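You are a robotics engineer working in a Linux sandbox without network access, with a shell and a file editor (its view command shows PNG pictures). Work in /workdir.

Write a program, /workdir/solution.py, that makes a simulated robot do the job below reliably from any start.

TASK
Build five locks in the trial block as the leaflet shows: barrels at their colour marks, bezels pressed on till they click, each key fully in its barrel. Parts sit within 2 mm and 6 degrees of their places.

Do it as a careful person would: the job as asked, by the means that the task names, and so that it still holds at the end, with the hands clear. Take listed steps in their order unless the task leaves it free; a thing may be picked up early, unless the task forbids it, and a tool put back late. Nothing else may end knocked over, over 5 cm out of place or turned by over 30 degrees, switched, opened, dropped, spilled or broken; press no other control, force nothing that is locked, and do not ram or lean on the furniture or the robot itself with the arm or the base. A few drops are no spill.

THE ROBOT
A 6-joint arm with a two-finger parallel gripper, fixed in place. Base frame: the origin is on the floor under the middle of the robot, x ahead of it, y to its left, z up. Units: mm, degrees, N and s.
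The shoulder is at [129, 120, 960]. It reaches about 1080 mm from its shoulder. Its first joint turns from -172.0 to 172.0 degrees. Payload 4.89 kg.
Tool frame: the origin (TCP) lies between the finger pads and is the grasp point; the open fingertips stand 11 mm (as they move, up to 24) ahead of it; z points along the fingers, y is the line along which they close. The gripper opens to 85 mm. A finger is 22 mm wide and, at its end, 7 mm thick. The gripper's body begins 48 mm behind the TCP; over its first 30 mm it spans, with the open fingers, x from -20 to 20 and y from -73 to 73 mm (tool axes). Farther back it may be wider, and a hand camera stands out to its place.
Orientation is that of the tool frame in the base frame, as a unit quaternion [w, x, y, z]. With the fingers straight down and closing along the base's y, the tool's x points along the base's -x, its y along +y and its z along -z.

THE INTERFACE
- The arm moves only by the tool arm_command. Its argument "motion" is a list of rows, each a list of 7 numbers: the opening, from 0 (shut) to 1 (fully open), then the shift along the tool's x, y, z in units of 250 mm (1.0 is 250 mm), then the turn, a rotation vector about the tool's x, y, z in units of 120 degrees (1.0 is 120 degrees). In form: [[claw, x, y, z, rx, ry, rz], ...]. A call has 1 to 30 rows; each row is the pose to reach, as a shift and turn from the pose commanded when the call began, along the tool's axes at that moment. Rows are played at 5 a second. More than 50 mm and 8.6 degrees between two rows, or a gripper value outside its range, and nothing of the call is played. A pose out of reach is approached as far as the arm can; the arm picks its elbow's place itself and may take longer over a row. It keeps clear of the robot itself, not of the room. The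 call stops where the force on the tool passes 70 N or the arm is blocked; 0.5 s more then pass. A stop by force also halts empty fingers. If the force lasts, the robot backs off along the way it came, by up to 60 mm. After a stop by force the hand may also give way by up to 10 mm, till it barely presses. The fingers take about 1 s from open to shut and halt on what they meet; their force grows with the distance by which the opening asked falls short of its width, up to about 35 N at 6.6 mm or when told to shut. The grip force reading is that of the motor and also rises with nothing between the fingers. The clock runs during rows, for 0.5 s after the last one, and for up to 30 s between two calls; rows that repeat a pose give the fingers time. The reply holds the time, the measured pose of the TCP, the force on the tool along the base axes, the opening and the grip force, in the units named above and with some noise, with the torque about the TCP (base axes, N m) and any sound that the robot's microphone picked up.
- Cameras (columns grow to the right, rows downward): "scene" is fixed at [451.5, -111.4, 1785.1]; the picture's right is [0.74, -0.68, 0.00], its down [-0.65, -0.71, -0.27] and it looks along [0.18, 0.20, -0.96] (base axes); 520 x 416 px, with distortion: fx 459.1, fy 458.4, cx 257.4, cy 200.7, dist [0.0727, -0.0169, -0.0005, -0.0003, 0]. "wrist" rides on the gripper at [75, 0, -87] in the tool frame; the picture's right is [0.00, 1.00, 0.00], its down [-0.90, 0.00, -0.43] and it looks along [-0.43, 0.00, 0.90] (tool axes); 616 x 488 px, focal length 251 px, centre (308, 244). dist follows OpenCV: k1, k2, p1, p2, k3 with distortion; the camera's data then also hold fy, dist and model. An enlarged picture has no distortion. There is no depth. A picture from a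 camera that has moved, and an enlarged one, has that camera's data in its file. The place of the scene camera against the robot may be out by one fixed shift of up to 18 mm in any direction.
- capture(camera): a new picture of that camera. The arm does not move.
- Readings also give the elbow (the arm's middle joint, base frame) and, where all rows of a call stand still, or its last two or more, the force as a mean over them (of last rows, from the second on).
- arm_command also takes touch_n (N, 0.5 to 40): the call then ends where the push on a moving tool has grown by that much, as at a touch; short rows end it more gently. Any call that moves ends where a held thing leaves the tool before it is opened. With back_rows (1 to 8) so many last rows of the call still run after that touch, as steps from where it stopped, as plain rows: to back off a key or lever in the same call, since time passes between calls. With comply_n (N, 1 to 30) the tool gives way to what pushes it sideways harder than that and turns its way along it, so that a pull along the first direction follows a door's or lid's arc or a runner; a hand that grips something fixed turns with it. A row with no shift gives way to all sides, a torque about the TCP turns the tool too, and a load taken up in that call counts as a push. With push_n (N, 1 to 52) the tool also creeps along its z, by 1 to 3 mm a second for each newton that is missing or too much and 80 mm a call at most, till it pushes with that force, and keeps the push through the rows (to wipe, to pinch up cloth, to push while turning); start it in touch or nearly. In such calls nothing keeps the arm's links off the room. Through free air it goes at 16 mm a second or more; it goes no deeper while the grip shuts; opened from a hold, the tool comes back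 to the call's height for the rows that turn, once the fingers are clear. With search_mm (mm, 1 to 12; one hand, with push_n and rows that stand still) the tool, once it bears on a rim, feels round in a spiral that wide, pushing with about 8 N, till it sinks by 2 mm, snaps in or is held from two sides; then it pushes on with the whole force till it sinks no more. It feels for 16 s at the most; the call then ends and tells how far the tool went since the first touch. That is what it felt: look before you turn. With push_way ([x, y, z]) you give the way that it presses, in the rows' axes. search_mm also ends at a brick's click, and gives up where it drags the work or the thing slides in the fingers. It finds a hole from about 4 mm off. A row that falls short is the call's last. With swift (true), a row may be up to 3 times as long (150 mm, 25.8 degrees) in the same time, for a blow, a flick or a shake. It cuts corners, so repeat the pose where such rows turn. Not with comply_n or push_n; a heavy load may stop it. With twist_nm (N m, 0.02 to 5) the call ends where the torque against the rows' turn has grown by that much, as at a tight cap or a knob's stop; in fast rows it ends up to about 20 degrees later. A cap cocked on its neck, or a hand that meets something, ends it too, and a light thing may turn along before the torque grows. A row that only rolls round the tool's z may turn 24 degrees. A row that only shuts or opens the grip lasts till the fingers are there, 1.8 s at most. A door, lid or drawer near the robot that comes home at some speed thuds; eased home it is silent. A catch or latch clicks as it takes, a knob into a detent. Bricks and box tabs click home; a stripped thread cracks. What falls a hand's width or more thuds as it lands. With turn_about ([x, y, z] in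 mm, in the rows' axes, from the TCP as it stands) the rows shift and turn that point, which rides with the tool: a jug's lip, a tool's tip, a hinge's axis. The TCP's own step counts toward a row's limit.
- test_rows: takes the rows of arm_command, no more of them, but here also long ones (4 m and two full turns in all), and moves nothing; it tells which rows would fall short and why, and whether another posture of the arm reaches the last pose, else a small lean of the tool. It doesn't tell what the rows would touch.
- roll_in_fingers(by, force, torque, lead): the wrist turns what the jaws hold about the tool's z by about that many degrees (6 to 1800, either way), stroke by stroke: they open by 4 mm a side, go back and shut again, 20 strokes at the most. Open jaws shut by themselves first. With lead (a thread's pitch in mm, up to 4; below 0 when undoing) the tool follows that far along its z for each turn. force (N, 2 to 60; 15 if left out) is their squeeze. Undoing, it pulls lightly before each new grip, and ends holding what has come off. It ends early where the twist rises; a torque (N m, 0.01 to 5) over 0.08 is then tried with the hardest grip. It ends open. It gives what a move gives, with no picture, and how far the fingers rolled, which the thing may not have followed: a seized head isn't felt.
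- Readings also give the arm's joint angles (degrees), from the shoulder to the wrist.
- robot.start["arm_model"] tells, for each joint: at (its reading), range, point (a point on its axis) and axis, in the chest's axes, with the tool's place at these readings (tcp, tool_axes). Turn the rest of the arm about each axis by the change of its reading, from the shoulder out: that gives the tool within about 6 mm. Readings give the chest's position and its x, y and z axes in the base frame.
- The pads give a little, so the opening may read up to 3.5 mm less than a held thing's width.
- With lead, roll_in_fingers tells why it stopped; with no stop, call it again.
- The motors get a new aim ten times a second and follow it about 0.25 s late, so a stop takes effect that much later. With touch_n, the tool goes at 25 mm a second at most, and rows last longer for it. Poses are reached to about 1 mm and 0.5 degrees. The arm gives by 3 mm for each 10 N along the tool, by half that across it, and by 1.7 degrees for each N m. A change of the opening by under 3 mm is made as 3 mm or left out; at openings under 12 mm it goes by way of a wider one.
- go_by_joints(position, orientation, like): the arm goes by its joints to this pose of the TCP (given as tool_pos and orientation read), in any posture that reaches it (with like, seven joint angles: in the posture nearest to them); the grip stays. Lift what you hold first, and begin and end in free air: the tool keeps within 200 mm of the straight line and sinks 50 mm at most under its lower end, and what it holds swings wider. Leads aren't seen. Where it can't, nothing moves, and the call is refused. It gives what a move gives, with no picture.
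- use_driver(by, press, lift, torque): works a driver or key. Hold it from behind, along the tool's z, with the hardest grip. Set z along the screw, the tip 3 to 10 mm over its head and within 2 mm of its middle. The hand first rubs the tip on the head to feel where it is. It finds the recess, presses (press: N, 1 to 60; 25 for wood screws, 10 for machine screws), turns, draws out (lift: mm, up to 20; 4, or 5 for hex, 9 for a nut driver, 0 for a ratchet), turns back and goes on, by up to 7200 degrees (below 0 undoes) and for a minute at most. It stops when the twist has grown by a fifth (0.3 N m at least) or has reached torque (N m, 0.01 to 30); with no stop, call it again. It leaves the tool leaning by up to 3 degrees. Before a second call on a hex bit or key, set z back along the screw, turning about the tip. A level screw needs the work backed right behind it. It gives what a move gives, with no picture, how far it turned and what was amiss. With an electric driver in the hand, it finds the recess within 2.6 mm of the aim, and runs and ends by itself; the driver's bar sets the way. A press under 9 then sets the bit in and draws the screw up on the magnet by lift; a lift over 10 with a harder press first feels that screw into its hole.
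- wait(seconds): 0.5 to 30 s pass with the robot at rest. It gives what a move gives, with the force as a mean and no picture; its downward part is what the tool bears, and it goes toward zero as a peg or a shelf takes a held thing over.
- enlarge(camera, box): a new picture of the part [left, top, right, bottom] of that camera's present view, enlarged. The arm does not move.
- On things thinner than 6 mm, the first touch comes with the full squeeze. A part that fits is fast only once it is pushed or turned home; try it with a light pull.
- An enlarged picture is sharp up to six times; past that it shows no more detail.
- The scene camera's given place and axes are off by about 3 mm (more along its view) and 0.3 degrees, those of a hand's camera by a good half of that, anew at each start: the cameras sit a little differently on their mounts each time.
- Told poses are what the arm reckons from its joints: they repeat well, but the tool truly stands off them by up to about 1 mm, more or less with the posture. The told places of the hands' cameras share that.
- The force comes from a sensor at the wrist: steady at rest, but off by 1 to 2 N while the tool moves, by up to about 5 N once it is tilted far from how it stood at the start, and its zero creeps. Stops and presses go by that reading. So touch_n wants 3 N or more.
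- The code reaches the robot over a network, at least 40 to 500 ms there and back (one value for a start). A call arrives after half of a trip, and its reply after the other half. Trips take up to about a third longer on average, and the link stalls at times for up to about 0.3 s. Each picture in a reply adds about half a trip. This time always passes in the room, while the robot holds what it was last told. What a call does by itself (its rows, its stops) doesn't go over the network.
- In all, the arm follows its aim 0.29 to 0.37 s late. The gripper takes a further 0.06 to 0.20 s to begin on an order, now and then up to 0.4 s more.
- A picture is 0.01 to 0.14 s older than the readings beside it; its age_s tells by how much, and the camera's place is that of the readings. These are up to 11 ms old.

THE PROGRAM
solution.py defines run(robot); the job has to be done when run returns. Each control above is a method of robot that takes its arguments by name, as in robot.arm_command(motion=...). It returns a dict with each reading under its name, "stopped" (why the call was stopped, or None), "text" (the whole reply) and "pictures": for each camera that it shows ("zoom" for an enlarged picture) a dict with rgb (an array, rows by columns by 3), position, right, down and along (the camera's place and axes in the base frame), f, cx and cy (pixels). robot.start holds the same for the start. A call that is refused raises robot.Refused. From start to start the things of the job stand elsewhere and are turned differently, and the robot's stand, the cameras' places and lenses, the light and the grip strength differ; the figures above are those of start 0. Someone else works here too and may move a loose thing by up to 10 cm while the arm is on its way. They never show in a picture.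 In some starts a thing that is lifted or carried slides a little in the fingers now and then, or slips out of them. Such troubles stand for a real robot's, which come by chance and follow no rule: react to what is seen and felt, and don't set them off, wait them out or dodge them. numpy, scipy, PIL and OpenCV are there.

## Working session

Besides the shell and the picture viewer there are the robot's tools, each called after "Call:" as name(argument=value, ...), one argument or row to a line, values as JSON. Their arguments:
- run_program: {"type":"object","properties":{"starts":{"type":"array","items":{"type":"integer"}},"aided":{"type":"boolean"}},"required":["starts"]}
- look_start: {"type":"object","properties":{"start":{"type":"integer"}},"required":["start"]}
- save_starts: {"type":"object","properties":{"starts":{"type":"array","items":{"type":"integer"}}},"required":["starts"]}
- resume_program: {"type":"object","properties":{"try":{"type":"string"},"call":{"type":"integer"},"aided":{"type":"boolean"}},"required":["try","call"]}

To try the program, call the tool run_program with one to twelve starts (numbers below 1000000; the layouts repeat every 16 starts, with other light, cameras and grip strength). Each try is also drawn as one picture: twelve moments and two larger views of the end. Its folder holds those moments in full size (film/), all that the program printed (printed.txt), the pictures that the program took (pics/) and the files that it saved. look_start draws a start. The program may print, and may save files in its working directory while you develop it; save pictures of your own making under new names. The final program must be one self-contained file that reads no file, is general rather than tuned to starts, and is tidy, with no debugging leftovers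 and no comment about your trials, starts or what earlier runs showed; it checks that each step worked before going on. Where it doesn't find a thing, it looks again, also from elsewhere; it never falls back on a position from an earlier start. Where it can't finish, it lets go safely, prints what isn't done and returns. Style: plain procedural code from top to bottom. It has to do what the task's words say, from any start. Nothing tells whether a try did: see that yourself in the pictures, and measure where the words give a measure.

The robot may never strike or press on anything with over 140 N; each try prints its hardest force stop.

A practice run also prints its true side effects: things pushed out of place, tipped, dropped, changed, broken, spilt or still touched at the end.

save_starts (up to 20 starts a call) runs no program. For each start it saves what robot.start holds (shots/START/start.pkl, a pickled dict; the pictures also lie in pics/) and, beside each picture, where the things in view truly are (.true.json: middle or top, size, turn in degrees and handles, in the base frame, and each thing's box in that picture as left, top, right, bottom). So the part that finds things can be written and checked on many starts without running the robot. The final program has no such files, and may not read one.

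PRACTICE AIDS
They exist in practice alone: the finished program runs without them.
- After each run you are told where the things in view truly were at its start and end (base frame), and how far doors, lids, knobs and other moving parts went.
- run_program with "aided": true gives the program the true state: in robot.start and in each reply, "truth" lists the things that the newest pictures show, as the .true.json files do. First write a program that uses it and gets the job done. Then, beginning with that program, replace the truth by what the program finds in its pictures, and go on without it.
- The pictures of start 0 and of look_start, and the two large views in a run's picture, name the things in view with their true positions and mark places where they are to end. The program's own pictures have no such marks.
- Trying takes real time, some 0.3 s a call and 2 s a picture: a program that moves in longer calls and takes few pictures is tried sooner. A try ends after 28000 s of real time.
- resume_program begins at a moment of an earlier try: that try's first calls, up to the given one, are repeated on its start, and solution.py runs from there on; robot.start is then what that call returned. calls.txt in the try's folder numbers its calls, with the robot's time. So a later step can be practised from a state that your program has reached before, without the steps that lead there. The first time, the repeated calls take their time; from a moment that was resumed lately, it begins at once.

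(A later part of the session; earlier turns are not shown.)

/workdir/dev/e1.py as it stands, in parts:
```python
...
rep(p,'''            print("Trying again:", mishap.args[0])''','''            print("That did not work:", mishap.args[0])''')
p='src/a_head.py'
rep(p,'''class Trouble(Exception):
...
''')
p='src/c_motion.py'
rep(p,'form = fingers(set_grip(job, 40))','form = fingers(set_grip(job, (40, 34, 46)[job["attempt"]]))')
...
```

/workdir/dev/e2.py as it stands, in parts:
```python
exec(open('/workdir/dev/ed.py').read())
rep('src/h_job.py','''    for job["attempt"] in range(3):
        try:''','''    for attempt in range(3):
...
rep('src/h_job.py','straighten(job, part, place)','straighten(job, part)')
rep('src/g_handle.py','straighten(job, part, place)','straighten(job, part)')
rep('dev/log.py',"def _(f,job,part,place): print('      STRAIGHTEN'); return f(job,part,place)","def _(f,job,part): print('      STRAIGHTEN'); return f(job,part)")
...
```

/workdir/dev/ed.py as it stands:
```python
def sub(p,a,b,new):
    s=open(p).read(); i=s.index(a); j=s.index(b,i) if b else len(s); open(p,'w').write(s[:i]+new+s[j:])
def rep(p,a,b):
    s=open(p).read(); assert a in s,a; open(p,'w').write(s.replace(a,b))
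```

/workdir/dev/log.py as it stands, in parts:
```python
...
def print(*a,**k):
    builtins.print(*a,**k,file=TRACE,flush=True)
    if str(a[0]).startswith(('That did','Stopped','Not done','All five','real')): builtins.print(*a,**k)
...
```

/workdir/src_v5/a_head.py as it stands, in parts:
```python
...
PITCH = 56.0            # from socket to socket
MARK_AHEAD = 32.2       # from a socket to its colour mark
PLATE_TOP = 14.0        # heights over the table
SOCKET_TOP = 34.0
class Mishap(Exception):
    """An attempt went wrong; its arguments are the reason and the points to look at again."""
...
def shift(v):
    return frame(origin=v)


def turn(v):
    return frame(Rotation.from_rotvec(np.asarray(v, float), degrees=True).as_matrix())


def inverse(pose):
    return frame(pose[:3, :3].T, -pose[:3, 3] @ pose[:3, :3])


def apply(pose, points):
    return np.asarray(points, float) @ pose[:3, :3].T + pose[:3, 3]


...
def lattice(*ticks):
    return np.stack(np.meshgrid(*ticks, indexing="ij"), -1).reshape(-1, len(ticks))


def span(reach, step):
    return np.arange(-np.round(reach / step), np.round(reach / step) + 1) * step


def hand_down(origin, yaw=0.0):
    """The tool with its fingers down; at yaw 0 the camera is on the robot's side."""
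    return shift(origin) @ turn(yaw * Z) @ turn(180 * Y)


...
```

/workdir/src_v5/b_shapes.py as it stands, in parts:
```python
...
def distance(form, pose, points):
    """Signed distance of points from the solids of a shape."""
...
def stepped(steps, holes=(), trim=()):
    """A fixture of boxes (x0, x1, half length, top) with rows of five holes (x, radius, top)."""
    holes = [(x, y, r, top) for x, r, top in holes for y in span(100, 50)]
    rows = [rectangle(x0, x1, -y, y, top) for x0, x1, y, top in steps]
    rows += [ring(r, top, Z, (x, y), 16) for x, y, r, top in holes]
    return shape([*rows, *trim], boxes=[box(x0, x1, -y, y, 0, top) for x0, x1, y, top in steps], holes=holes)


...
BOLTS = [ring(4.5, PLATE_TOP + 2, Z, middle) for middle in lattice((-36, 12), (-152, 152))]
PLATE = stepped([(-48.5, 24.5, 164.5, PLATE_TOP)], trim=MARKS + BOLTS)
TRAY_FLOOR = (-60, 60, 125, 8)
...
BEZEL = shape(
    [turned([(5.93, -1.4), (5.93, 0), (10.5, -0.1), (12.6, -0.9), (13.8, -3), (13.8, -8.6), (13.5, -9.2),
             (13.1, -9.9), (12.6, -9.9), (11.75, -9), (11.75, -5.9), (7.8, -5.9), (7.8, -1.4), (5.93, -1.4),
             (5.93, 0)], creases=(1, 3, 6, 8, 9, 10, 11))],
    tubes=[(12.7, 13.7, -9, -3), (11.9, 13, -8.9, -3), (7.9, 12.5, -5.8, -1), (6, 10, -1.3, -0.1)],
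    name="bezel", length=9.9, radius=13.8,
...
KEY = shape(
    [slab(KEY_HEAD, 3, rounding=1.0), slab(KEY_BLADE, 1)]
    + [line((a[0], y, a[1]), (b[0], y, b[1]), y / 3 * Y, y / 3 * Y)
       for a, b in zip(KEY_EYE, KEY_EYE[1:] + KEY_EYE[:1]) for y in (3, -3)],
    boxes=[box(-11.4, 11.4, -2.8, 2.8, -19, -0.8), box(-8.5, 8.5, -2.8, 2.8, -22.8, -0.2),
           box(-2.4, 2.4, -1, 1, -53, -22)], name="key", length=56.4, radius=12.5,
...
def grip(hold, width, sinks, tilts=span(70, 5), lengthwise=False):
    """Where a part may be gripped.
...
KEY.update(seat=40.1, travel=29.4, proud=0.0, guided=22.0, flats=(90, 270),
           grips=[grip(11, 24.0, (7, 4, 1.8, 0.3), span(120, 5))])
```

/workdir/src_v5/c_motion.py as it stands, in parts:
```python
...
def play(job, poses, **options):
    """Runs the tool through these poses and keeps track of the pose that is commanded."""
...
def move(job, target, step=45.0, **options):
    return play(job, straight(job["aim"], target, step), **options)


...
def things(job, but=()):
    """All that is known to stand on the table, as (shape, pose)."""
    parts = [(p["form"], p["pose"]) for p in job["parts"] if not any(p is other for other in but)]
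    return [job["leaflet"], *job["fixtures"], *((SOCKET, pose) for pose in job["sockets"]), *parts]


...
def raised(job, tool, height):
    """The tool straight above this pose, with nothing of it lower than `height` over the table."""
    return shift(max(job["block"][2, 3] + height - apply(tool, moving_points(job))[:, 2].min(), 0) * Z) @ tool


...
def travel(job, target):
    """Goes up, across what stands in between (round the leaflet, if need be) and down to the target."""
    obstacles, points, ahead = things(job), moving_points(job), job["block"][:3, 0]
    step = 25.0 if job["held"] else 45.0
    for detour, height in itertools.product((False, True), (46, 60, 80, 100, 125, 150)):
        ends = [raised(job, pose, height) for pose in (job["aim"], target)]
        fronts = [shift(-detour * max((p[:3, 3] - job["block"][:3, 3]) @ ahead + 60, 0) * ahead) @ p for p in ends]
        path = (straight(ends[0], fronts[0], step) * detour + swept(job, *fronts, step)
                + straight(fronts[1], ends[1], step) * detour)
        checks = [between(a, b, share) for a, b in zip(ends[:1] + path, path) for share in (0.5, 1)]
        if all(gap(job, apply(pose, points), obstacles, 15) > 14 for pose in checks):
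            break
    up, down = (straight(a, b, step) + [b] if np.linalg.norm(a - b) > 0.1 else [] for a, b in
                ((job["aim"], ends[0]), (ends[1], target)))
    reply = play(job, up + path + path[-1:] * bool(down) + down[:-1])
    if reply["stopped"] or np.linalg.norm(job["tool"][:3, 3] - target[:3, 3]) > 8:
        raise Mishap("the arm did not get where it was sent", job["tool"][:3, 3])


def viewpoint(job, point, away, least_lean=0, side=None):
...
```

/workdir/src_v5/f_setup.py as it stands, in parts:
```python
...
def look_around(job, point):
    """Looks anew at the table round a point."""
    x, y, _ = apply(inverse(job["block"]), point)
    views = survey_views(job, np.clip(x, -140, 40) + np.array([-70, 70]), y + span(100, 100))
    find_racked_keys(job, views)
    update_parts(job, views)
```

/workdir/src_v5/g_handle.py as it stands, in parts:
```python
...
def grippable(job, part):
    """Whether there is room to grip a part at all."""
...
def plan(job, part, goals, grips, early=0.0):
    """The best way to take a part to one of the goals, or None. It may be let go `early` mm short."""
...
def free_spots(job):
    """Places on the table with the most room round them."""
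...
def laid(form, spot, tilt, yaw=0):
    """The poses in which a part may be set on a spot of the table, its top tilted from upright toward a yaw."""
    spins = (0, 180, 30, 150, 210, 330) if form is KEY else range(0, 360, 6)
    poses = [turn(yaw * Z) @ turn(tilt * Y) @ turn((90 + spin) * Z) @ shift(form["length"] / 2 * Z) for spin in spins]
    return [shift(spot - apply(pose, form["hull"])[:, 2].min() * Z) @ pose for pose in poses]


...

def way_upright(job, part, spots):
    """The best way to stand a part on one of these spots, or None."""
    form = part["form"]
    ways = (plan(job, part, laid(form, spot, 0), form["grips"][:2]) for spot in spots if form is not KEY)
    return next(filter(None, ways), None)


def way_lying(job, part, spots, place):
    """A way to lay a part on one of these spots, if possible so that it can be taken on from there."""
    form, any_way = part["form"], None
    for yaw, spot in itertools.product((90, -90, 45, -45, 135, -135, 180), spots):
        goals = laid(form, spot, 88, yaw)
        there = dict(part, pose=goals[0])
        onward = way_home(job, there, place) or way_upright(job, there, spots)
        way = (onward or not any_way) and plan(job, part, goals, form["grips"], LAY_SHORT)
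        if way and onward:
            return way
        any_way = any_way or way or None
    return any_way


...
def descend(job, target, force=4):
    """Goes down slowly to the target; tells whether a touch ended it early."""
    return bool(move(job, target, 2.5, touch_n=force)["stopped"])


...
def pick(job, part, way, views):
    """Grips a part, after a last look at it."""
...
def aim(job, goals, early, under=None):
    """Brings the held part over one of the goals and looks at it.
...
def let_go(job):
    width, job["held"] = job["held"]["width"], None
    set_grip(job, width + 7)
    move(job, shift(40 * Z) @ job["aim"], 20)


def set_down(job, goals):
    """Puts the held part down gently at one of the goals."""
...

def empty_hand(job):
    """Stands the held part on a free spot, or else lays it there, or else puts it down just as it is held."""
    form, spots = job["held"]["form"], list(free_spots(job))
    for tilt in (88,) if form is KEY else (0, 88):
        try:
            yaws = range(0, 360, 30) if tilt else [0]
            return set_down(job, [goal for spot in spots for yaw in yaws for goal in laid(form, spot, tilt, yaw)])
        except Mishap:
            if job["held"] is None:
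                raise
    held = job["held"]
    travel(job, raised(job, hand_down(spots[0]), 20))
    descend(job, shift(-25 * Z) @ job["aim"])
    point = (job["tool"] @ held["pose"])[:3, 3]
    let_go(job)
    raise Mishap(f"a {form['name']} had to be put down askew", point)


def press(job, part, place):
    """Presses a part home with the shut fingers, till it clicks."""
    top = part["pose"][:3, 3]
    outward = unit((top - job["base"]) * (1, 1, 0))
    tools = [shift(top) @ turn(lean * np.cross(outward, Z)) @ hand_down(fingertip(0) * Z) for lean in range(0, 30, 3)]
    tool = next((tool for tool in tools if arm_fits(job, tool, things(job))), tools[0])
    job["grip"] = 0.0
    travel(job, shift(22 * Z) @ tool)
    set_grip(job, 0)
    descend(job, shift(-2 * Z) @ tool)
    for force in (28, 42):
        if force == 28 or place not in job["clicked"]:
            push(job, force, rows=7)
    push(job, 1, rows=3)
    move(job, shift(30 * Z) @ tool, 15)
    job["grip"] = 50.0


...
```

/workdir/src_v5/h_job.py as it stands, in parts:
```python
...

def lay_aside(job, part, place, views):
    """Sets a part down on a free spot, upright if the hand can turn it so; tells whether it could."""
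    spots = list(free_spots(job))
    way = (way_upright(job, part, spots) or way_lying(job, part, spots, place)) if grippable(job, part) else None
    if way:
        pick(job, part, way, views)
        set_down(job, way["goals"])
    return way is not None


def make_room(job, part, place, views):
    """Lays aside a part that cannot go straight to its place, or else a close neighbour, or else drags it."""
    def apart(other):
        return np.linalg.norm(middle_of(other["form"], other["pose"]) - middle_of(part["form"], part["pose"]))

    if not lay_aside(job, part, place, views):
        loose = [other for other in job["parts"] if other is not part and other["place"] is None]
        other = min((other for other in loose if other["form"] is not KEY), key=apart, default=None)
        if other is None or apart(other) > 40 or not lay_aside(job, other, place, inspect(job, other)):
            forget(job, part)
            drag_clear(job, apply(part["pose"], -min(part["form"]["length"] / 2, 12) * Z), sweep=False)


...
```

```bash
cd /workdir && cat src/e_search.py; cat dev/log.py; cat dev/sum.sh; cat dev/t48.py
```

```text
# ---------------------------------------------------------------- the trays and the ground

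MAP_X, MAP_Y = np.arange(-420, 300, 2.0), np.arange(-720, 720, 2.0)   # in the block's frame


def top_view(job, views, height, images):
    """The mean of the views' images, place by place, on a level over the table."""
    spots = apply(job["block"], lattice(MAP_X, MAP_Y, [height])).reshape(len(MAP_X), len(MAP_Y), 3)
    total, count = np.zeros(spots.shape[:2]), np.zeros(spots.shape[:2])
    for view, image in zip(views, images):
        pixels = project(view, spots)
        total += in_picture(view, pixels) * sample(np.float32(image), pixels)[..., 0]
        count += in_picture(view, pixels)
    return np.where(count > 0, total / np.maximum(count, 1), np.nan)


def best_patches(job, levels, inner, outer, yaws, count):
    """Poses at which a box on the map stands out most from its rim, as (contrast, pose)."""
    spots, contrasts, best = lattice(span(300, 2), span(300, 2), [0]), [], []
    for yaw in yaws:
        local = spots @ turn(yaw * Z)[:3, :3]
        within, near = ((np.abs(local - middle) <= half).all(1) for middle, half in (inner, outer))
        kernel = within / within.sum() - (near & ~within) / (near & ~within).sum()
        contrasts.append(cv2.filter2D(np.float32(np.nan_to_num(levels)), -1, np.float32(kernel).reshape(301, 301),
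                                      borderType=cv2.BORDER_CONSTANT))
    contrasts = np.array(contrasts)
    for _ in range(count):
        k, i, j = np.unravel_index(contrasts.argmax(), contrasts.shape)
        best.append((contrasts.max(), job["block"] @ shift((MAP_X[i], MAP_Y[j], 0)) @ turn(yaws[k] * Z)))
        contrasts[:, max(i - 50, 0):i + 50, max(j - 50, 0):j + 50] = 0
    return best


def find_leaflet(job, view):
    """The leaflet's pose, from its light lower edge behind the block."""
    light = top_view(job, [view], 0, [np.log(view["rgb"][..., 0] + 20.0)])
    light[MAP_X < 28] = np.nan
    light = np.clip(light - np.nanmedian(light[MAP_X < 150]), 0, 0.6)
    contrast, pose = best_patches(job, light, box(0, 40, -215, 215, -1, 1), box(-16, 40, -245, 245, -1, 1),
                                  span(45, 3), 1)[0]
    return pose @ shift(-4 * X) @ LEAFLET_LEAN if contrast > 0.08 else None


def find_trays(job, views):
    """The two wooden trays, as (shape, pose)."""
    warmth = top_view(job, views, 8, [np.log((v["rgb"][..., 0] + 5.0) / (v["rgb"][..., 2] + 5.0)) for v in views])
    warmth = np.clip(warmth - np.nanpercentile(warmth, 20), 0, 0.6)
    trays = []
    for _, rough in best_patches(job, warmth, box(-60, 60, -125, 125, -1, 1), box(-74, 74, -139, 139, -1, 1),
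                                 span(90, 3), 2):
        near = views_of(views, rough[:3, 3], margin=-150)
        rough = fit(near, stepped([TRAY_FLOOR]), rough, (6, 5, 4, 3, 2, 1.5), (20, 20, 0.3, 0.01, 0.01, 9))
        options = [(form, rough @ turn(yaw * Z)) for form in (HOLED_TRAY, KEY_TRAY) for yaw in (0, 180)]
        scores = [match(near, form, pose, grain=0.7)[0] * len(form["edges"]) ** 0.5 for form, pose in options]
        form, pose = options[int(np.argmax(scores))]
        if match(near, form, pose, grain=0.7)[0] > 0.3:
            trays.append((form, pose))
    return trays


def ground_map(job):
    """Heights of the fixtures and the built-in parts over the table, a little shrunk at their edges."""
    spots = apply(job["block"], lattice(MAP_X, MAP_Y, [0]))
    heights = np.zeros(len(spots))
    for form, pose in job["fixtures"]:
        x, y, _ = apply(inverse(pose), spots).T
        for middle, half in form["boxes"]:
            within = (np.abs(x - middle[0]) < half[0] - 2) & (np.abs(y - middle[1]) < half[1] - 2)
            heights[within] = np.maximum(heights[within], middle[2] + half[2])
        for hole_x, hole_y, r, _ in form["holes"]:
            heights[np.hypot(x - hole_x, y - hole_y) < r + 2.5] = 8
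    built = [part for part in job["parts"] if part["place"] is not None and part["form"] is not KEY]
    fixed = [(13, pose) for pose in job["sockets"]] + [(part["form"]["radius"] - 2, part["pose"]) for part in built]
    for r, pose in fixed:
        within = np.hypot(*(spots - pose[:3, 3])[:, :2].T) < r
        heights[within] = np.maximum(heights[within], pose[2, 3] - job["block"][2, 3])
    return heights.reshape(len(MAP_X), len(MAP_Y))


def map_cell(job, points):
    x, y, _ = np.moveaxis(apply(inverse(job["block"]), points), -1, 0)
    return (np.clip(np.round((x - MAP_X[0]) / 2), 0, len(MAP_X) - 1).astype(int),
            np.clip(np.round((y - MAP_Y[0]) / 2), 0, len(MAP_Y) - 1).astype(int))


def resting(job, form, pose, offsets):
    """The offsets, raised so that the shape rests on the ground, and whether it would stay so."""
    points = apply(pose, form["hull"])
    over = points[:, 2] - job["block"][2, 3] - job["ground"][map_cell(job, points + offsets[:, None])]
    touching = over < over.min(1, keepdims=True) + 2
    lever = (points - middle_of(form, pose)) @ unit(pose[:3, 2] * (1, 1, 0))
    steady = (touching & (lever > -1)).any(1) & (touching & (lever < 1)).any(1)
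    return offsets - np.outer(over.min(1), Z), steady


# ---------------------------------------------------------------- the loose parts

def views_of(views, point, margin=0):
    return [view for view in views if in_picture(view, project(view, point), margin)]


def middle_of(form, pose):
    return apply(pose, (0, 0, -form["length"] / 2))


def colour_of(views, form, pose, others=()):
    """The colour's name, "grey" for bare metal, or None for any other."""
    shown, normals = [], form["skin"][:, 6:9]
    for view in views:
        sight = apply(inverse(pose), view["at"])
        front = form["skin"][normals @ normals[(normals @ sight).argmax()] > 0.5]
        pixels = project(view, apply(pose, seen_edges(view, dict(form, edges=front), pose, others)[0]))
        if in_picture(view, pixels).any():
            shown.append(sample(view["rgb"], pixels[in_picture(view, pixels)][None])[0])
    if not shown:
        return None
    hue, strength, value = hue_and_strength(np.median(np.vstack(shown), axis=0)[None, None]).ravel()
    if form in (HOUSING, BEZEL):
        return "grey" if strength < 0.55 else None
    if strength < 0.27:
        even = all(np.percentile(rgb.max(1), 25) > 0.6 * np.median(rgb.max(1)) for rgb in shown)
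        return "white" if value > 80 and even else None
    name = min(HUES, key=lambda colour: abs(wrapped(hue - HUES[colour])))
    return None if name == "yellow" and hue < 39 and strength < 0.6 else name


def attitudes(form, odd):
    """The ways in which a part may be turned: upright, or (odd) leaning, lying and upside down."""
    if form is KEY:
        return [turn(yaw * Z) @ turn(tilt * X) @ turn(roll * Z) for yaw in range(0, 360, 12)
                for tilt, roll in ((88, 0), (72, 0), (106, 0), (88, 90), (95, 35), (95, -35))]
    if form is BEZEL:
        tilts, stride = (0, 15, 25, 36, 90, 160, 180) if odd else (0, 24), 18 if odd else 12
    elif odd:
        tilts, stride = (0, 15, 30, 50, 70, 87, 105, 180), 12
    else:
        return [turn(yaw * Z) for yaw in (0, 45, 90, 135)]
    counts = [max(1, int(360 / stride * np.sin(np.radians(tilt)))) for tilt in tilts]
    return [turn(360 * k / count * Z) @ turn(tilt * Y) for tilt, count in zip(tilts, counts) for k in range(count)]


def unexplained_map(job, views, known):
    """Where on the table the pictures show crooked edges that belong to nothing known."""
    images = []
    for view in views:
        scale = np.linalg.norm(view["at"] - on_level(view, np.array(view["rgb"].shape[1::-1]) / 2,
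                                                     job["block"][2, 3])) / view["f"]
        field = cv2.resize(edge_field(view, max(1, int(round(0.5 / scale))), 0), view["rgb"].shape[1::-1])
        covered = np.zeros(field.shape[:2], np.uint8)
        for form, pose in known:
            pixels = np.int32(project(view, apply(pose, form["edges"][:, :3])))
            if "holes" in form:
                feet = np.int32(project(view, apply(pose, form["edges"][:, :3] - 7 * Z)))
                cv2.polylines(covered, np.stack([pixels, feet], 1), False, 1, int(4.5 / scale))
            else:
                cv2.fillConvexPoly(covered, cv2.convexHull(pixels), 1)
                cv2.polylines(covered, [cv2.convexHull(pixels)], True, 1, int(5 / scale))
        field[(covered > 0) | (np.linalg.norm(field, axis=2) < 0.45)] = 0
        amount = cv2.GaussianBlur(np.linalg.norm(field, axis=2), (0, 0), 6 / scale)
        images.append(amount - np.linalg.norm(cv2.GaussianBlur(field, (0, 0), 6 / scale), axis=2))
    return np.nan_to_num(top_view(job, views, 12, images))


def best_spin(views, form, pose, spins=np.arange(0, 180, 7.5), **options):
    """The pose turned about the part's own axis so that its grooves or slot match best."""
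    if form not in (HOUSING, BARREL):
        return pose
    rows = form["edges"]
    marks = dict(form, edges=rows[(rows[:, 6:9] == rows[:, 9:12]).all(1)])
    options.setdefault("grain", 0.4)
    poses = [pose @ turn(spin * Z) for spin in spins]
    return max(poses, key=lambda p: match(views, marks, p, **options)[0])


def seen_through(views, form, pose, others):
    """How well the pictures show those edges of other things that a part at this pose would hide."""
    total, count = 0.0, 0
    for view, (other, place) in itertools.product(views, others):
        points = apply(place, other["edges"][:, :3])
        near = np.linalg.norm(points - pose[:3, 3], axis=1) < 70
        rays = points[near, None] + SIGHT_STEPS[:, None] * unit(view["at"] - points[near])[:, None]
        hidden = dict(other, edges=other["edges"][near][(distance(form, pose, rays) < -0.5).any(1)])
        share = len(seen_edges(view, hidden, place, others)[0])
        total, count = total + share * match([view], hidden, place, others=others)[0], count + share
    return total / max(count, 40 * len(views))


def refined(job, views, form, pose, leeway, but=()):
    """A part that is roughly at this pose, fitted to the views: its form, pose, colour and score."""
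    others = [thing for thing in things(job, but)[1:] if distance(*thing, middle_of(form, pose)) < 45]
    fine = min(mm_per_pixel(view, pose[:3, 3]) for view in views) < 0.3
    start = pose
    pose = best_spin(views, form, fit(views, form, pose, (2, 1.5, 1.2), leeway, others), others=others)
    pose = fit(views, form, pose, (1.2, 0.9, 0.7, 0.5, 0.35)[:5 if fine else 3], leeway, others,
               frame(pose[:3, :3], start[:3, 3]))
    score = match(views, form, pose, grain=0.3 if fine else 0.5, least=min(len(views) - 0.2, 1.3), others=others)[0]
    colour = colour_of(views, form, pose, others)
    if score > 0.25:
        behind = [thing for thing in others if thing[0] is not HOLED_TRAY]
        score *= np.interp(seen_through(views, form, pose, behind), (0.35, 0.65), (1, 0.3))
    hull = apply(pose, form["hull"])
    clash = any(distance(*thing, hull).min() < -2.5 for thing in others if thing[0]["name"])
    if hull[:, 2].min() < job["block"][2, 3] - 4 or (clash and form in (HOUSING, BEZEL)):
        score *= 0.5    # it would be sunk into the table or into another thing
    return dict(form=form, pose=pose, colour=colour, score=score * (1 if colour else 0.5), place=None)


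def located(job, views, form, poses, offsets, leeway, but=()):
    """The part that fits best near these poses, each shifted by the offsets."""
    others = things(job, but)[1:]
    scores = np.array([match(views, form, pose, offsets, grain=0.45, others=others, most=250) for pose in poses])
    k, n = np.unravel_index(scores.argmax(), scores.shape)
    return refined(job, views, form, shift(offsets[n]) @ poses[k], leeway, but)


def wiggled(job, views, part):
    """A part that leans on something, fitted anew from the attitudes round its own."""
    form, middle = part["form"], shift(-part["form"]["length"] / 2 * Z)
    swings, spins = lattice(span(22, 11), span(22, 11), [0]), range(0, 180, 15 if form is KEY else 90)
    poses = [part["pose"] @ middle @ turn(swing) @ turn(spin * Z) @ inverse(middle)
             for swing in swings for spin in spins]
    return located(job, views, form, poses, lattice(span(6, 1), span(6, 1), span(6, 2)), (2, 2, 2, 6, 6, 6))


def best_of(parts):
    return max(filter(None, parts), key=lambda part: part["score"], default=None)


def explain(job, views, point, forms, odd):
    """The part that fits best round a point on the table."""
    views = sorted(views_of(views, point, -20), key=lambda view: np.abs(
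        project(view, point) - np.array(view["rgb"].shape[1::-1]) / 2).max())[:3]
    parts = []
    for form in forms if views else ():
        offsets, guesses = lattice(*[span(24 if form is KEY else 13.5, 1.5)] * 2, [0]), []
        for attitude in attitudes(form, odd):
            pose = shift(point) @ attitude @ shift(form["length"] / 2 * Z)
            rests, steady = resting(job, form, pose, offsets)
            scores = match(views, form, pose, rests, grain=0.6, blur=0.8, most=130, least=1.3)
            scores *= 0.7 + 0.3 * steady
            guesses.append((scores.max(), shift(rests[scores.argmax()]) @ pose))
        for _, pose in sorted(guesses, key=lambda guess: -guess[0])[:5 if odd else 2 if form is BEZEL else 1]:
            leeway = (3, 3, 1, 0.5, 0.5, 30) if pose[2, 2] > 0.999 else (3, 3, 1.5, 8, 8, 30)
            parts.append(refined(job, views, form, pose, leeway))
            parts[-1]["score"] *= 0.75 + 0.25 * resting(job, form, parts[-1]["pose"], np.zeros((1, 3)))[1][0]
    return best_of(part for part in parts if not any(overlap(part, other) for other in job["parts"]))


def overlap(a, b):
    depth = distance(a["form"], a["pose"], apply(b["pose"], b["form"]["edges"][::4, :3])).min()
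    return depth < -2.5 or np.linalg.norm(middle_of(a["form"], a["pose"]) - middle_of(b["form"], b["pose"])) < 11


def is_lacking(job, form, colour):
    known = [part["colour"] for part in job["parts"] if part["form"] is form]
    return known.count(colour) < (5 if colour == "grey" else 1)


def lacking(job):
    """The forms of which not all five are known."""
    return [form for form in PARTS
            if any(is_lacking(job, form, colour) for colour in (COLOURS if form in (BARREL, KEY) else ["grey"]))]


def forget(job, part):
    job["parts"] = [p for p in job["parts"] if p is not part]


def search(job, views):
    """Adds the parts that the views show to the known ones: first the upright, then any others."""
    for odd, least in ((False, 0.2), (True, 0.2), (False, 0.08), (True, 0.08)):
        busy = unexplained_map(job, views, things(job)) if lacking(job) else np.zeros((1, 1))
        while busy.max() > least and lacking(job):
            i, j = np.unravel_index(busy.argmax(), busy.shape)
            point = apply(job["block"], (MAP_X[i], MAP_Y[j], 12))
            part = explain(job, views, point, lacking(job) if odd else PARTS[:3], odd)
            doubtful = (any(np.linalg.norm((point - spot)[:2]) < 20 for spot in job["ghosts"])
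                        or part and not is_lacking(job, part["form"], part["colour"]))
            if part and part["colour"] and part["score"] > (0.5 if doubtful else 0.3 if odd else 0.45):
                job["parts"].append(part)
                i, j = map_cell(job, apply(part["pose"], part["form"]["edges"][::5, :3]))
                busy[max(i.min() - 4, 0):i.max() + 5, max(j.min() - 4, 0):j.max() + 5] = 0
            i, j = map_cell(job, point)
            busy[max(i - 8, 0):i + 9, max(j - 8, 0):j + 9] = 0


def find_riddle(job, views):
    """A point on or at a fixture where the views show something that fits no part, or None."""
    busy = unexplained_map(job, views, things(job)) * (ndimage.maximum_filter(job["ground"], 15) > 0)
    i, j = np.unravel_index(busy.argmax(), busy.shape)
    return apply(job["block"], (MAP_X[i], MAP_Y[j], job["ground"][i, j] + 2)) if busy.max() > 0.2 else None


import pickle,time,sys,traceback
T0=time.time(); LIMIT=4200; LOG=[]; JOB={}; SURVEYS=[]; STATES=[]
np.set_printoptions(precision=1,suppress=True,linewidth=170)
import builtins
TRACE=open('trace.txt','w')
def print(*a,**k):
    builtins.print(*a,**k,file=TRACE,flush=True)
    if str(a[0]).startswith(('That did','Stopped','Not done','All five','real')): builtins.print(*a,**k)
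def T(): return '%4.0f'%JOB['job']['reply']['time_s']
def caller(n=2): return sys._getframe(n).f_code.co_name
def log(tag,form,pose,views,before,score,*a):
    d=inverse(before)@pose
    print(f"{T()} #{len(LOG):<3} {tag} {form['name']}",pose[:3,3].round(1),'d',(pose-before)[:3,3],'turn',turn_of(d).round(1),'tilt %.1f yaw %.1f score %.2f'%(angle(pose[:3,2],Z),wrapped(heading(pose[:3,0]),180),score),*a)
    LOG.append((tag,form['name'],pose,[dict(v,fields={},rgb=cv2.imencode('.jpg',v['rgb'],[1,96])[1]) for v in views],before,score))
def wrap(name):
    def deco(g):
        f=globals()[name]; globals()[name]=lambda *a,**k:g(f,*a,**k)
    return deco
@wrap('begin')
def _(f,robot): JOB['job']=f(robot); return JOB['job']
@wrap('refined')
def _(f,job,views,form,pose,*a,**k):
    r=f(job,views,form,pose,*a,**k); c=caller(3)
    if c in('pick',): log(c,form,r['pose'],views,pose,r['score'],r['colour'],*(['h %.1f'%(r['pose'][2,3]-job['sockets'][0][2,3]-form['seat'])] if 0 else []))
    return r
@wrap('views_from')
def _(f,job,point,*a,**k):
    JOB['views']=f(job,point,*a,**k)
    if caller(3)=='inspect': LOG.append(('views','key',shift(point),[dict(v,fields={},rgb=cv2.imencode('.jpg',v['rgb'],[1,96])[1]) for v in JOB['views']],shift(point),0))
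    return JOB['views']
@wrap('see_seat')
def _(f,job,form,place):
    r=f(job,form,place); g=seat(job,form,place)
    if r: log('see_seat',form,r['pose'],JOB['views'],g,r['score'],r['colour'])
    else: log('see_seat NONE',form,g,JOB['views'],g,0)
    return r
@wrap('explain')
def _(f,job,views,point,forms,odd,*a,**k):
    r=f(job,views,point,forms,odd,*a,**k); c=caller(3)
    if r and c not in('search','inspect','see_seat'): log('explain',r['form'],r['pose'],views,r['pose'],r['score'],r['colour'])
    elif odd and c=='search': print('      peak',point.round(),r and (r['form']['name'],r['colour'],round(float(r['score']),2),round(angle(r['pose'][:3,2],Z))))
    return r
@wrap('measure_hold')
def _(f,job,view,*a):
    b=job['held']['pose']; r=f(job,view,*a); log('held',job['held']['form'],view['tool']@job['held']['pose'],[view],view['tool']@b,match([view],job['held']['form'],view['tool']@job['held']['pose'])[0],'open',job['reply']['opening'],'SLID' if r else ''); return r
@wrap('aim')
def _(f,job,goal,*a):
    r=f(job,goal,*a); t=JOB['ref']=r[0]@inverse(job['held']['pose']); print('      target',min(((r[0]-g)[:3,3] for g in goal),key=np.linalg.norm),'short',r[1],'tilt %.0f yaw %.0f'%(angle(t[:3,2],-Z),wrapped(heading(t[:3,1])-90))); return r
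@wrap('plan')
def _(f,job,part,*a,**k):
    t=time.time(); r=f(job,part,*a,**k)
    if r:
        p,g=part['pose']@r['grasp'],r['goal']@r['grasp']
        print('      plan %.1fs cost %.1f spare %d w %.0f pick tilt %.0f yaw %.0f put tilt %.0f yaw %.0f'%(time.time()-t,r['cost'],r['spare'],r['width'],angle(p[:3,2],-Z),wrapped(heading(p[:3,1])-90),angle(g[:3,2],-Z),wrapped(heading(g[:3,1])-90)),inverse(r['grasp'])[:3,3])
    else: print('      plan %.1fs NONE'%(time.time()-t))
    return r
@wrap('descend')
def _(f,job,target,*a):
    r=f(job,target,*a); c=caller(3); ref=JOB['ref'] if c in('insert','set_down') else target
    if r or c!='close_on': print('      down',c,(job['tool']-ref)[:3,3],job['reply']['ft_force'],'TOUCH' if r else '')
    if c=='press': JOB['ref']=shift(2*Z)@target
    return r
@wrap('push')
def _(f,job,force,*a,**k):
    n=len(job['clicked']); f(job,force,*a,**k); r=job['reply']
    if force>1.5 or len(job['clicked'])>n: print('      push',force,'SEARCH' if 'search_mm' in k else '',(job['tool']-JOB['ref'])[:3,3],r['ft_force'],'click' if len(job['clicked'])>n else '',(r['stopped'] or '')[:70])
@wrap('note')
def _(f,job,reply):
    if time.time()-T0>LIMIT: raise SystemError('watchdog')
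    r=f(job,reply); s=reply.get('stopped'); h=[l for l in reply['text'].splitlines() if l.startswith('heard') and 'snap' not in l]
    if (s and 'as was asked' not in s and 'sank' not in s) or h: print(T(),'  STOP',s,h,reply['tool_pos'],reply['opening'],reply['ft_force'])
    return r
@wrap('update_parts')
def _(f,job,views):
    t=time.time(); old=list(job['parts']); state=pickle.dumps({k:v for k,v in job.items() if k not in('robot','reply')}); f(job,views)
    SURVEYS.append((state,[dict(v,fields={},rgb=cv2.imencode('.jpg',v['rgb'],[1,97])[1]) for v in views]))
    d=lambda p:f"{p['form']['name'][:3]}{(p['colour'] or '-')[0]}{p['score']:.2f}"+(f"/{angle(p['pose'][:3,2],Z):.0f}" if p['pose'][2,2]<.99 else '')+(str(middle_of(p['form'],p['pose']).round()) if old else '')
    print(T(),'SURVEY %d views %.0fs'%(len(views),time.time()-t),'gone',*[d(p) for p in old if not any(p is q for q in job['parts'])],'new',*[d(p) for p in job['parts'] if not any(p is q for q in old)],'lacking',[x['name'] for x in lacking(job)])
@wrap('set_grip')
def _(f,job,o):
    r=f(job,o)
    if caller(3)=='close_on' and o==0: print('      shut',r)
    return r
@wrap('inspect')
def _(f,job,part):
    STATES.append((len(LOG),pickle.dumps(({k:v for k,v in job.items() if k not in('robot','reply')},part))))
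    b=part['pose']; v=f(job,part); log('INSPECTED',part['form'],part['pose'],v,b,part['score'],part['colour']); return v
@wrap('plan_drag')
def _(f,job,point,behind):
    r=f(job,point,behind); B=inverse(job['block']); JOB['ref']=r[0] if r else None
    print(T(),'DRAG',apply(B,point), r and ('tip',apply(B@r[0],fingertip(0)*Z),'tilt %.0f yaw %.0f'%(angle(r[0][:3,2],-Z),wrapped(heading(r[0][:3,1])-90)),'way',(r[1]-r[0])[:3,3])); return r
@wrap('install')
def _(f,job,form,place): print(T(),'==',form['name'],place); return f(job,form,place)
@wrap('straighten')
def _(f,job,part): print('      STRAIGHTEN'); return f(job,part)
@wrap('run')
def _(f,robot):
    try: f(robot)
    finally:
        pickle.dump(STATES,open('states.pkl','wb')); pickle.dump(LOG,open('log.pkl','wb')); pickle.dump(SURVEYS,open('surveys.pkl','wb'))
        job=JOB['job']; print('block',job['block'][:3,3],round(heading(job['block'][:3,0]),1)); print('real %.0f s'%(time.time()-T0))
#!/bin/sh
# short digest of runs
for d in "$@"; do echo "## $d"; grep -v peak $d/trace.txt | grep "Trying\|That did\|SURVEY\|DRAG\|STOP\|SLID\|STRAI\|INJECT\|Stopped\|Not done" | sed 's/new bar.*lacking/new .. lacking/; s/new bez.*lacking/new .. lacking/; s/new hou.*lacking/new .. lacking/' | cut -c1-170; done
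exec(open('/workdir/dev/t44.py').read().split("# replay")[0])
run=sys.argv[1]; L,get=logs(run); ims=[]; w=float(sys.argv[2])
for k in map(int,sys.argv[3:]):
    tag,f,p,vs=get(k); print(k,tag,len(vs))
    for v in (vs*2)[-2:]: ims+=[crop(v,middle_of(f,p),[],w),crop(v,middle_of(f,p),[(f,p)],w)]
mont(ims,4,'pics/a.png',0.9)
```

```bash
cd /workdir && cat src/f_setup.py && cat dev/ed.py && cat dev/inject.py
```

```text
# ---------------------------------------------------------------- getting to know the table

def begin(robot):
    """The state of the job: the robot, and what is known of the table."""
    start = robot.start
    job = dict(
        robot=robot, grip=FULL_OPENING, camera_at=CAMERA_AT,
        base=np.add(start["chest position"], start["arm_model"]["point"][0]),
        fixtures=[], sockets=[], parts=[], held=None,
        clicked=set(),      # the places at which a click was heard and not yet booked
        ghosts=[],          # the points at which a closer look found nothing
        missed=[],          # the poses of the tool at which a grip failed
        riddle=None,        # a point at which something is seen that fits no part
        vain=0,             # how many surveys in a row found nothing new
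        surveys=0, drags=0, attempt=0)
    note(job, start)
    job["aim"] = job["tool"]
    return job


def whole_view(job):
    return wrist_view(job, job["robot"].capture(camera="wrist")["pictures"]["wrist"])


def book_block(job, block, leaflet=None):
    """Notes where the block stands; a leaflet that is not seen is taken to stand right behind it."""
    job["block"] = block
    job["leaflet"] = LEAFLET, block @ shift(40 * X) @ LEAFLET_LEAN if leaflet is None else leaflet


def find_block(job):
    """Finds the block roughly: in the first picture of the scene, else with the arm at another place."""
    found = find_marks(view_of(job["robot"].start["pictures"]["scene"]))
    if found is None:
        move(job, hand_down(job["base"] + (520, (0, -250, 250)[job["attempt"]], 150)))
        scene = job["robot"].capture(camera="scene")["pictures"]["scene"]
        found = find_marks(whole_view(job)) or find_marks(view_of(scene))
    if found is None:
        raise Mishap("the block is not seen")
    book_block(job, found[0])


def read_marks(job):
    """Reads the block's colour marks from close by, and finds the leaflet behind it."""
    away, lean = ((380, 10), (340, 20), (420, 15))[job["attempt"]]
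    tool = viewpoint(job, job["block"][:3, 3], away, lean)
    if tool is not None:
        travel(job, tool)
    view = whole_view(job)
    found = find_marks(view)
    if found is None:
        raise Mishap("the colour marks are not seen from close by")
    job["block"], job["colours"] = found
    book_block(job, job["block"], find_leaflet(job, view))


def measure_block(job):
    """Fits the sockets at both ends of the block."""
    job["grip"], ends = FULL_OPENING, []
    for y in (-2 * PITCH, 2 * PITCH):
        pose = job["block"] @ shift((0, y, SOCKET_TOP))
        views = views_from(job, pose[:3, 3], 175, 75, (12 * job["attempt"],))
        offsets = lattice(span(14, 0.7), span(14, 0.7), span(10, 5))
        pose = shift(offsets[match(views, SOCKET, pose, offsets, grain=0.5, most=200).argmax()]) @ pose
        pose = fit(views, SOCKET, pose, (1, 0.6, 0.4, 0.3, 0.2, 0.2), SHIFT_ONLY)
        if match(views, SOCKET, pose)[0] < 0.35:
            raise Mishap("the sockets are not where the marks show them")
        ends.append(pose[:3, 3])
    job["block"] = shift(np.mean(ends, axis=0) - SOCKET_TOP * Z) @ turn((heading(ends[1] - ends[0]) - 90) * Z)
    job["sockets"] = [job["block"] @ shift((0, y, SOCKET_TOP)) for y in span(2 * PITCH, PITCH)]
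    job["fixtures"] = [(PLATE, job["block"])]


def survey_views(job, rows, columns):
    """Pictures of the table, on a grid of places in the block's frame."""
    job["grip"], views = FULL_OPENING, []
    for k, x in enumerate(rows):
        for y in columns[::(-1) ** k]:
            point = apply(job["block"], (x, y, 0))
            if distance(*job["leaflet"], point + 30 * Z) > 0:
                views += views_from(job, point, 275, 320)
    return views


def find_racked_keys(job, views):
    """Looks closely at each slot of the key tray that is in the views and not known to hold a key."""
    for (tray, pose), y in itertools.product(job["fixtures"], span(100, 50)):
        slot = dict(form=KEY, pose=pose @ shift((KEY_ROW[0], y, KEY_ROW[1])) @ turn(90 * Z))
        if (tray is KEY_TRAY and KEY in lacking(job) and views_of(views, slot["pose"][:3, 3], margin=-200)
                and not any(overlap(slot, part) for part in job["parts"])):
            close = views_from(job, slot["pose"][:3, 3], 200, 120, (20,))
            offsets = lattice(span(4, 0.5), span(4, 0.5), [0])
            key = located(job, close, KEY, [slot["pose"]], offsets, (1, 1, 0.5, 2, 2, 2)) if close else None
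            if key and key["colour"] and key["score"] > 0.3:
                job["parts"].append(key)


def update_parts(job, views):
    """Drops the loose parts that the views no longer show, and adds those that are new in them."""
    for part in job["parts"]:
        form, pose = part["form"], part["pose"]
        near = views_of(views, middle_of(form, pose), margin=25)
        if near and part["place"] is None and not (form is KEY and is_upright(pose)):
            offsets = lattice(span(1.5, 0.5), span(1.5, 0.5), [0])
            seen = located(job, near, form, [pose], offsets, (1.5, 1.5, 0.5, 1, 1, 5), [part])
            if seen["score"] < (0.35 if is_upright(pose) else 0.25) or seen["colour"] != part["colour"]:
                forget(job, part)
    job["ground"] = ground_map(job)
    search(job, views)
    job["riddle"] = find_riddle(job, views) if lacking(job) else None


def survey(job):
    """Looks over the whole table, each time from other places, and lists the trays and loose parts anew."""
    x, y = ((0, 0), (-35, 50), (35, -50))[job["surveys"] % 3]
    job["surveys"], known = job["surveys"] + 1, len(job["parts"])
    views = survey_views(job, x + np.array([-195, -50, 95]), y + span(450, 150))
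    job["fixtures"] = [(PLATE, job["block"]), *find_trays(job, views)]
    find_racked_keys(job, views)
    update_parts(job, views)
    job["vain"] = 0 if len(job["parts"]) > known or job["riddle"] is not None else job["vain"] + 1


def look_around(job, point):
    """Looks anew at the table round a point."""
    x, y, _ = apply(inverse(job["block"]), point)
    views = survey_views(job, np.clip(x, -140, 40) + np.array([-70, 70]), y + span(100, 100))
    find_racked_keys(job, views)
    update_parts(job, views)
def sub(p,a,b,new):
    s=open(p).read(); i=s.index(a); j=s.index(b,i) if b else len(s); open(p,'w').write(s[:i]+new+s[j:])
def rep(p,a,b):
    s=open(p).read(); assert a in s,a; open(p,'w').write(s.replace(a,b))

RNG={}
@wrap('pick')
def _(f,job,part,*a):
    if not RNG: RNG['g']=np.random.default_rng(int(job['robot'].start['pictures']['scene']['rgb'].sum())); RNG['n']={}; g=RNG['g']; DROPS.update({f:(int(g.integers(1,5)),) for f in (g.choice(['housing','barrel']),g.choice(['bezel','key']))})
    name=part['form']['name']; n=RNG['n'][name]=RNG['n'].get(name,0)+1
    RNG['drop']=n in DROPS.get(name,())
    return f(job,part,*a)
@wrap('play')
def _(f,job,poses,**o):
    if job['held'] and RNG.get('drop') and caller(3)=='travel':
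        RNG['drop']=False; k=int(RNG['g'].integers(1,min(len(poses),27)+1)); held=job['held']
        ps=(poses+poses[-1:]*2)[:k+2]; rows=rows_for(job,ps)
        for r in rows[max(k-2,0):]: r[0]=(held['width']+6)/85
        note(job,job['robot'].arm_command(motion=rows)); job['aim']=job['tool']; job['held']=None; set_grip(job,0)
        print(T(),'  INJECT drop',held['form']['name'],held['colour'],'row',k,'of',len(poses),(job['tool']@held['pose'])[:3,3])
        raise Mishap('slipped',(job['tool']@held['pose'])[:3,3])
    return f(job,poses,**o)
DROPS={}
```

```bash
cd /workdir && python3 - <<'EOF'
exec(open('dev/ed.py').read())
rep('src/a_head.py','''PLATE_TOP = 14.0        # heights over the table''','''PLATE_AHEAD = 48.5      # from a socket to the front edge of the block's plate
PLATE_TOP = 14.0        # heights over the table''')
rep('src/b_shapes.py','PLATE = stepped([(-48.5, 24.5,','PLATE = stepped([(-PLATE_AHEAD, 24.5,')
rep('src/b_shapes.py','''           grips=[grip(11, 24.0, (7, 4, 1.8, 0.3), span(120, 5))])
''','''           grips=[grip(11, 24.0, (7, 4, 1.8, 0.3), span(120, 5))])
SWING_GRIP = grip(7.3, 27.6, (2.2, 1), (-135, 135))     # on a bezel that lies on its top
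''')
sub('src/g_handle.py','def way_upright(','def way_lying(','''def way_standing(job, part, spots, tilt=0):
    """The best way to stand a part on one of these spots, upright or on its top, or None."""
    form = part["form"]
    ways = (plan(job, part, laid(form, spot, tilt), form["grips"][:2]) for spot in spots if form is not KEY)
    return next(filter(None, ways), None)


def way_to_edge(job, part):
    """A way to take a bezel that lies on its top to the plate's front edge, its hollow side leading, or None."""
    for y in sorted(span(2 * PITCH, PITCH / 2), key=abs):
        hold = job["block"] @ shift((-PLATE_AHEAD - 15, y, PLATE_TOP + 4.5))
        goals = [hold @ turn(-135 * Y) @ shift(SWING_GRIP["hold"] * Z) @ turn(spin * Z) for spin in range(0, 360, 3)]
        room = apply(hold, lattice(np.arange(-15, 40, 5), span(25, 5), (-12, 0)))
        if all(distance(*thing, room).min() > 3 for thing in things(job, [part]) if thing[0] is not PLATE):
            way = plan(job, part, goals, [SWING_GRIP])
            if way:
                return way
    return None


''')
rep('src/g_handle.py','way_upright(job, there, spots)','way_standing(job, there, spots)')
sub('src/g_handle.py','def empty_hand(','def press(','''def set_down_as_held(job, spot):
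    """Lowers the held part onto a spot with the fingers straight down; gives the point where it was let go."""
    travel(job, raised(job, hand_down(spot), 20))
    descend(job, shift(-25 * Z) @ job["aim"])
    point = (job["tool"] @ job["held"]["pose"])[:3, 3]
    let_go(job)
    return point


def empty_hand(job):
    """Stands the held part on a free spot, or else lays it there, or else puts it down just as it is held."""
    form, spots = job["held"]["form"], list(free_spots(job))
    for tilt in (88,) if form is KEY else (0,) if form is BEZEL else (0, 88):
        try:
            yaws = range(0, 360, 30) if tilt else [0]
            return set_down(job, [goal for spot in spots for yaw in yaws for goal in laid(form, spot, tilt, yaw)])
        except Mishap:
            if job["held"] is None:
                raise
    raise Mishap(f"a {form['name']} had to be put down askew", set_down_as_held(job, spots[0]))


def swing_upright(job, goals):
    """Draws the held bezel over the plate's front edge, which swings its top up between the pads, and sets it down."""
    held, ahead = job["held"], job["block"][:3, 0]
    tool = aim(job, goals, 0)[0] @ inverse(held["pose"])
    if not move(job, tool, 8, touch_n=6)["stopped"]:
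        path = [shift(on * ahead + up * Z) @ tool for on, up in ((4, 0), (8, 1), (12, 2), (17, 3), (22, 4.5))]
        play(job, path, touch_n=20)
    move(job, shift(25 * Z) @ job["aim"], 8)
    look_around(job, set_down_as_held(job, next(free_spots(job))))


''')
sub('src/h_job.py','def lay_aside(','def make_room(','''def lay_aside(job, part, place, views):
    """Sets a part down on a free spot, upright if the hand can turn it so; tells whether it could."""
    if not grippable(job, part):
        return False
    spots = list(free_spots(job))
    way = way_standing(job, part, spots)
    to_edge = way_to_edge(job, part) if way is None and part["form"] is BEZEL else None
    if to_edge:
        pick(job, part, to_edge, views)
        swing_upright(job, to_edge["goals"])
        return True
    if way is None:
        way = way_standing(job, part, spots, 180) if part["form"] is BEZEL else way_lying(job, part, spots, place)
    if way:
        pick(job, part, way, views)
        set_down(job, way["goals"])
    return way is not None


''')
rep('src/c_motion.py','''    reply = play(job, up + path + path[-1:] * bool(down) + down[:-1])
    if reply["stopped"] or np.linalg.norm(job["tool"][:3, 3] - target[:3, 3]) > 8:
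''','''    reply = play(job, up + path + path[-1:] * bool(down) + down[:-1])
    if not reply["stopped"] and np.linalg.norm(job["tool"][:3, 3] - target[:3, 3]) > 4:
        reply = play(job, [target] * 3)
    if reply["stopped"] or np.linalg.norm(job["tool"][:3, 3] - target[:3, 3]) > 8:
''')
EOF
grep -n "708" runs/030_start5/trace.txt | head; grep -n "708" runs/030_start5/calls.txt | head -5; head -c 1500 runs/030_start5/calls.txt; ls runs/030_start5
```

```text
1 4.1 s arm_command
2 4.5 s capture
3 9.6 s arm_command
4 10.0 s enlarge
5 12.4 s arm_command
6 12.8 s enlarge
7 15.2 s arm_command
8 15.6 s enlarge
9 20.7 s arm_command
10 21.1 s enlarge
11 24.1 s arm_command
12 24.5 s enlarge
13 26.6 s arm_command
14 27.0 s enlarge
15 29.1 s arm_command
16 29.4 s enlarge
17 31.6 s arm_command
18 31.9 s enlarge
19 34.0 s arm_command
20 34.4 s enlarge
21 36.5 s arm_command
22 36.9 s enlarge
23 39.7 s arm_command
24 40.1 s enlarge
25 42.2 s arm_command
26 42.6 s enlarge
27 44.7 s arm_command
28 45.1 s enlarge
29 47.1 s arm_command
30 47.5 s enlarge
31 49.8 s arm_command
32 50.2 s enlarge
33 52.2 s arm_command
34 52.6 s enlarge
35 54.5 s arm_command
36 54.9 s enlarge
37 57.7 s arm_command
38 58.1 s enlarge
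39 60.6 s arm_command
40 61.0 s enlarge
41 63.1 s arm_command
42 63.5 s enlarge
43 65.5 s arm_command
44 65.9 s enlarge
45 68.1 s arm_command
46 68.5 s enlarge
47 70.4 s arm_command
48 70.8 s enlarge
49 80.3 s arm_command
50 80.7 s enlarge
51 83.4 s arm_command
52 83.8 s enlarge
53 85.6 s arm_command
54 86.0 s enlarge
55 87.7 s arm_command
56 88.1 s enlarge
57 89.9 s arm_command
58 90.3 s enlarge
59 102.0 s arm_command
60 102.4 s enlarge
61 104.5 s arm_command
62 104.9 s enlarge
63 109.3 s arm_command
64 109.7 s enlarge
65 112.3 s arm_command
66 114.6 s arm_command
67 116.7 s arm_command
68 122.0 s arm_command
69 122.5 s enlarge
70 124.6 s arm_command
71 127.0 s arm_command
72 128.7 s arm_command
73 130.1 s arm_command
74 134.2 s arm_command
calls.txt
film
film.png
log.pkl
pics
printed.txt
solution.py
states.pkl
surveys.pkl
trace.txt
```

```bash
cd /workdir && grep -v peak runs/030_start5/trace.txt | grep -B8 -A4 "did not get" | cut -c1-200 | head -50; cat runs/030_start5/printed.txt | cut -c1-200
```

```text
That did not work: a bezel slipped out of the fingers
real 231 s
Traceback (most recent call last):
  File "solution.py", line 1960, in build
    play(job,[shift(d*w)@job['aim'] for d in (1,2,3,3)],push_n=N,push_way=pw); r=job['reply']
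    ~~~~^^^^^^^^^^^^^^^^^^^^^^^^^^^^^^^^^^^^^^^^^^^^^^^^^^^^^^^^^^^^^^^^^^^^^
  File "solution.py", line 538, in play
    raise Mishap(f"a {held['form']['name']} slipped out of the fingers", (job["tool"] @ held["pose"])[:3, 3])
<run_path>.Mishap: ('a bezel slipped out of the fingers', array([ 666.2, -436.9,  749.1]))

During handling of the above exception, another exception occurred:

Traceback (most recent call last):
  File "solution.py", line 1844, in <lambda>
    f=globals()[name]; globals()[name]=lambda *a,**k:g(f,*a,**k)
                                                     ~^^^^^^^^^^
  File "solution.py", line 1925, in _
    try: f(robot)
         ~^^^^^^^
  File "solution.py", line 1822, in run
    build(job)
    ~~~~~^^^^^
  File "solution.py", line 1966, in build
    print('That did not work:',m.args[0]); look_around(job,spot)
                                           ~~~~~~~~~~~^^^^^^^^^^
  File "solution.py", line 1168, in look_around
    views = survey_views(job, np.clip(x, -140, 40) + np.array([-70, 70]), y + span(100, 100))
  File "solution.py", line 1122, in survey_views
    views += views_from(job, point, 275, 320)
             ~~~~~~~~~~^^^^^^^^^^^^^^^^^^^^^^
  File "solution.py", line 1844, in <lambda>
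    f=globals()[name]; globals()[name]=lambda *a,**k:g(f,*a,**k)
                                                     ~^^^^^^^^^^
  File "solution.py", line 1855, in _
    JOB['views']=f(job,point,*a,**k)
                 ~^^^^^^^^^^^^^^^^^^
  File "solution.py", line 675, in views_from
    travel(job, tool)
    ~~~~~~^^^^^^^^^^^
  File "solution.py", line 630, in travel
    raise Mishap("the arm did not get where it was sent", job["tool"][:3, 3])
<run_path>.Mishap: ('the arm did not get where it was sent', array([ 707.7, -541.9,  916.6]))
```

```bash
cd /workdir && tail -5 runs/030_start5/calls.txt; cat dev/resume.py; cat > solution.py <<'EOF'
def run(robot):
    print(robot.start["text"])
    print(robot.wait(seconds=1.0)["text"])
    print(robot.arm_command(motion=[[0.6,0,0,0,0,0,0]]*3)["text"])
EOF
```

```text
100 180.1 s arm_command
101 182.6 s arm_command
102 184.4 s arm_command
103 186.3 s arm_command
104 190.5 s arm_command

RESUME=None
def begin(robot):
    base=JOB['job']=None
    c=robot.capture(camera='wrist'); r=robot.wait(seconds=0.5); t=r['time_s']
    run,k=min(RESUMES.items(),key=lambda kv:abs(kv[0]-t))[1]
    job=pickle.loads(pickle.load(open('/workdir/runs/%s/surveys.pkl'%run,'rb'))[k][0])
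    F={f['name']:f for f in PARTS}
    for p in job['parts']: p['form']=F[p['form']['name']]
    job['leaflet']=LEAFLET,job['leaflet'][1]
    job['fixtures']=[(min((PLATE,HOLED_TRAY,KEY_TRAY),key=lambda g:abs(len(g['edges'])-len(f['edges']))),p) for f,p in job['fixtures']]
    job.setdefault('riddle',None); job['vain']=job['drags']=0; job['robot']=robot; job['held']=None
    robot.start['pictures']=c['pictures']; JOB['job']=job
    note(job,r); job['aim']=job['tool']; job['grip']=50.
    return job
def find_block(job): pass
def measure_camera_mount(job): pass
def measure_block(job): pass
_survey=survey
def survey(job):
    if 'first' in JOB: return _survey(job)
    JOB['first']=1; look_around(job,job['tool'][:3,3])
RESUMES={699:('023_start117',2),652:('023_start116',3)}
```

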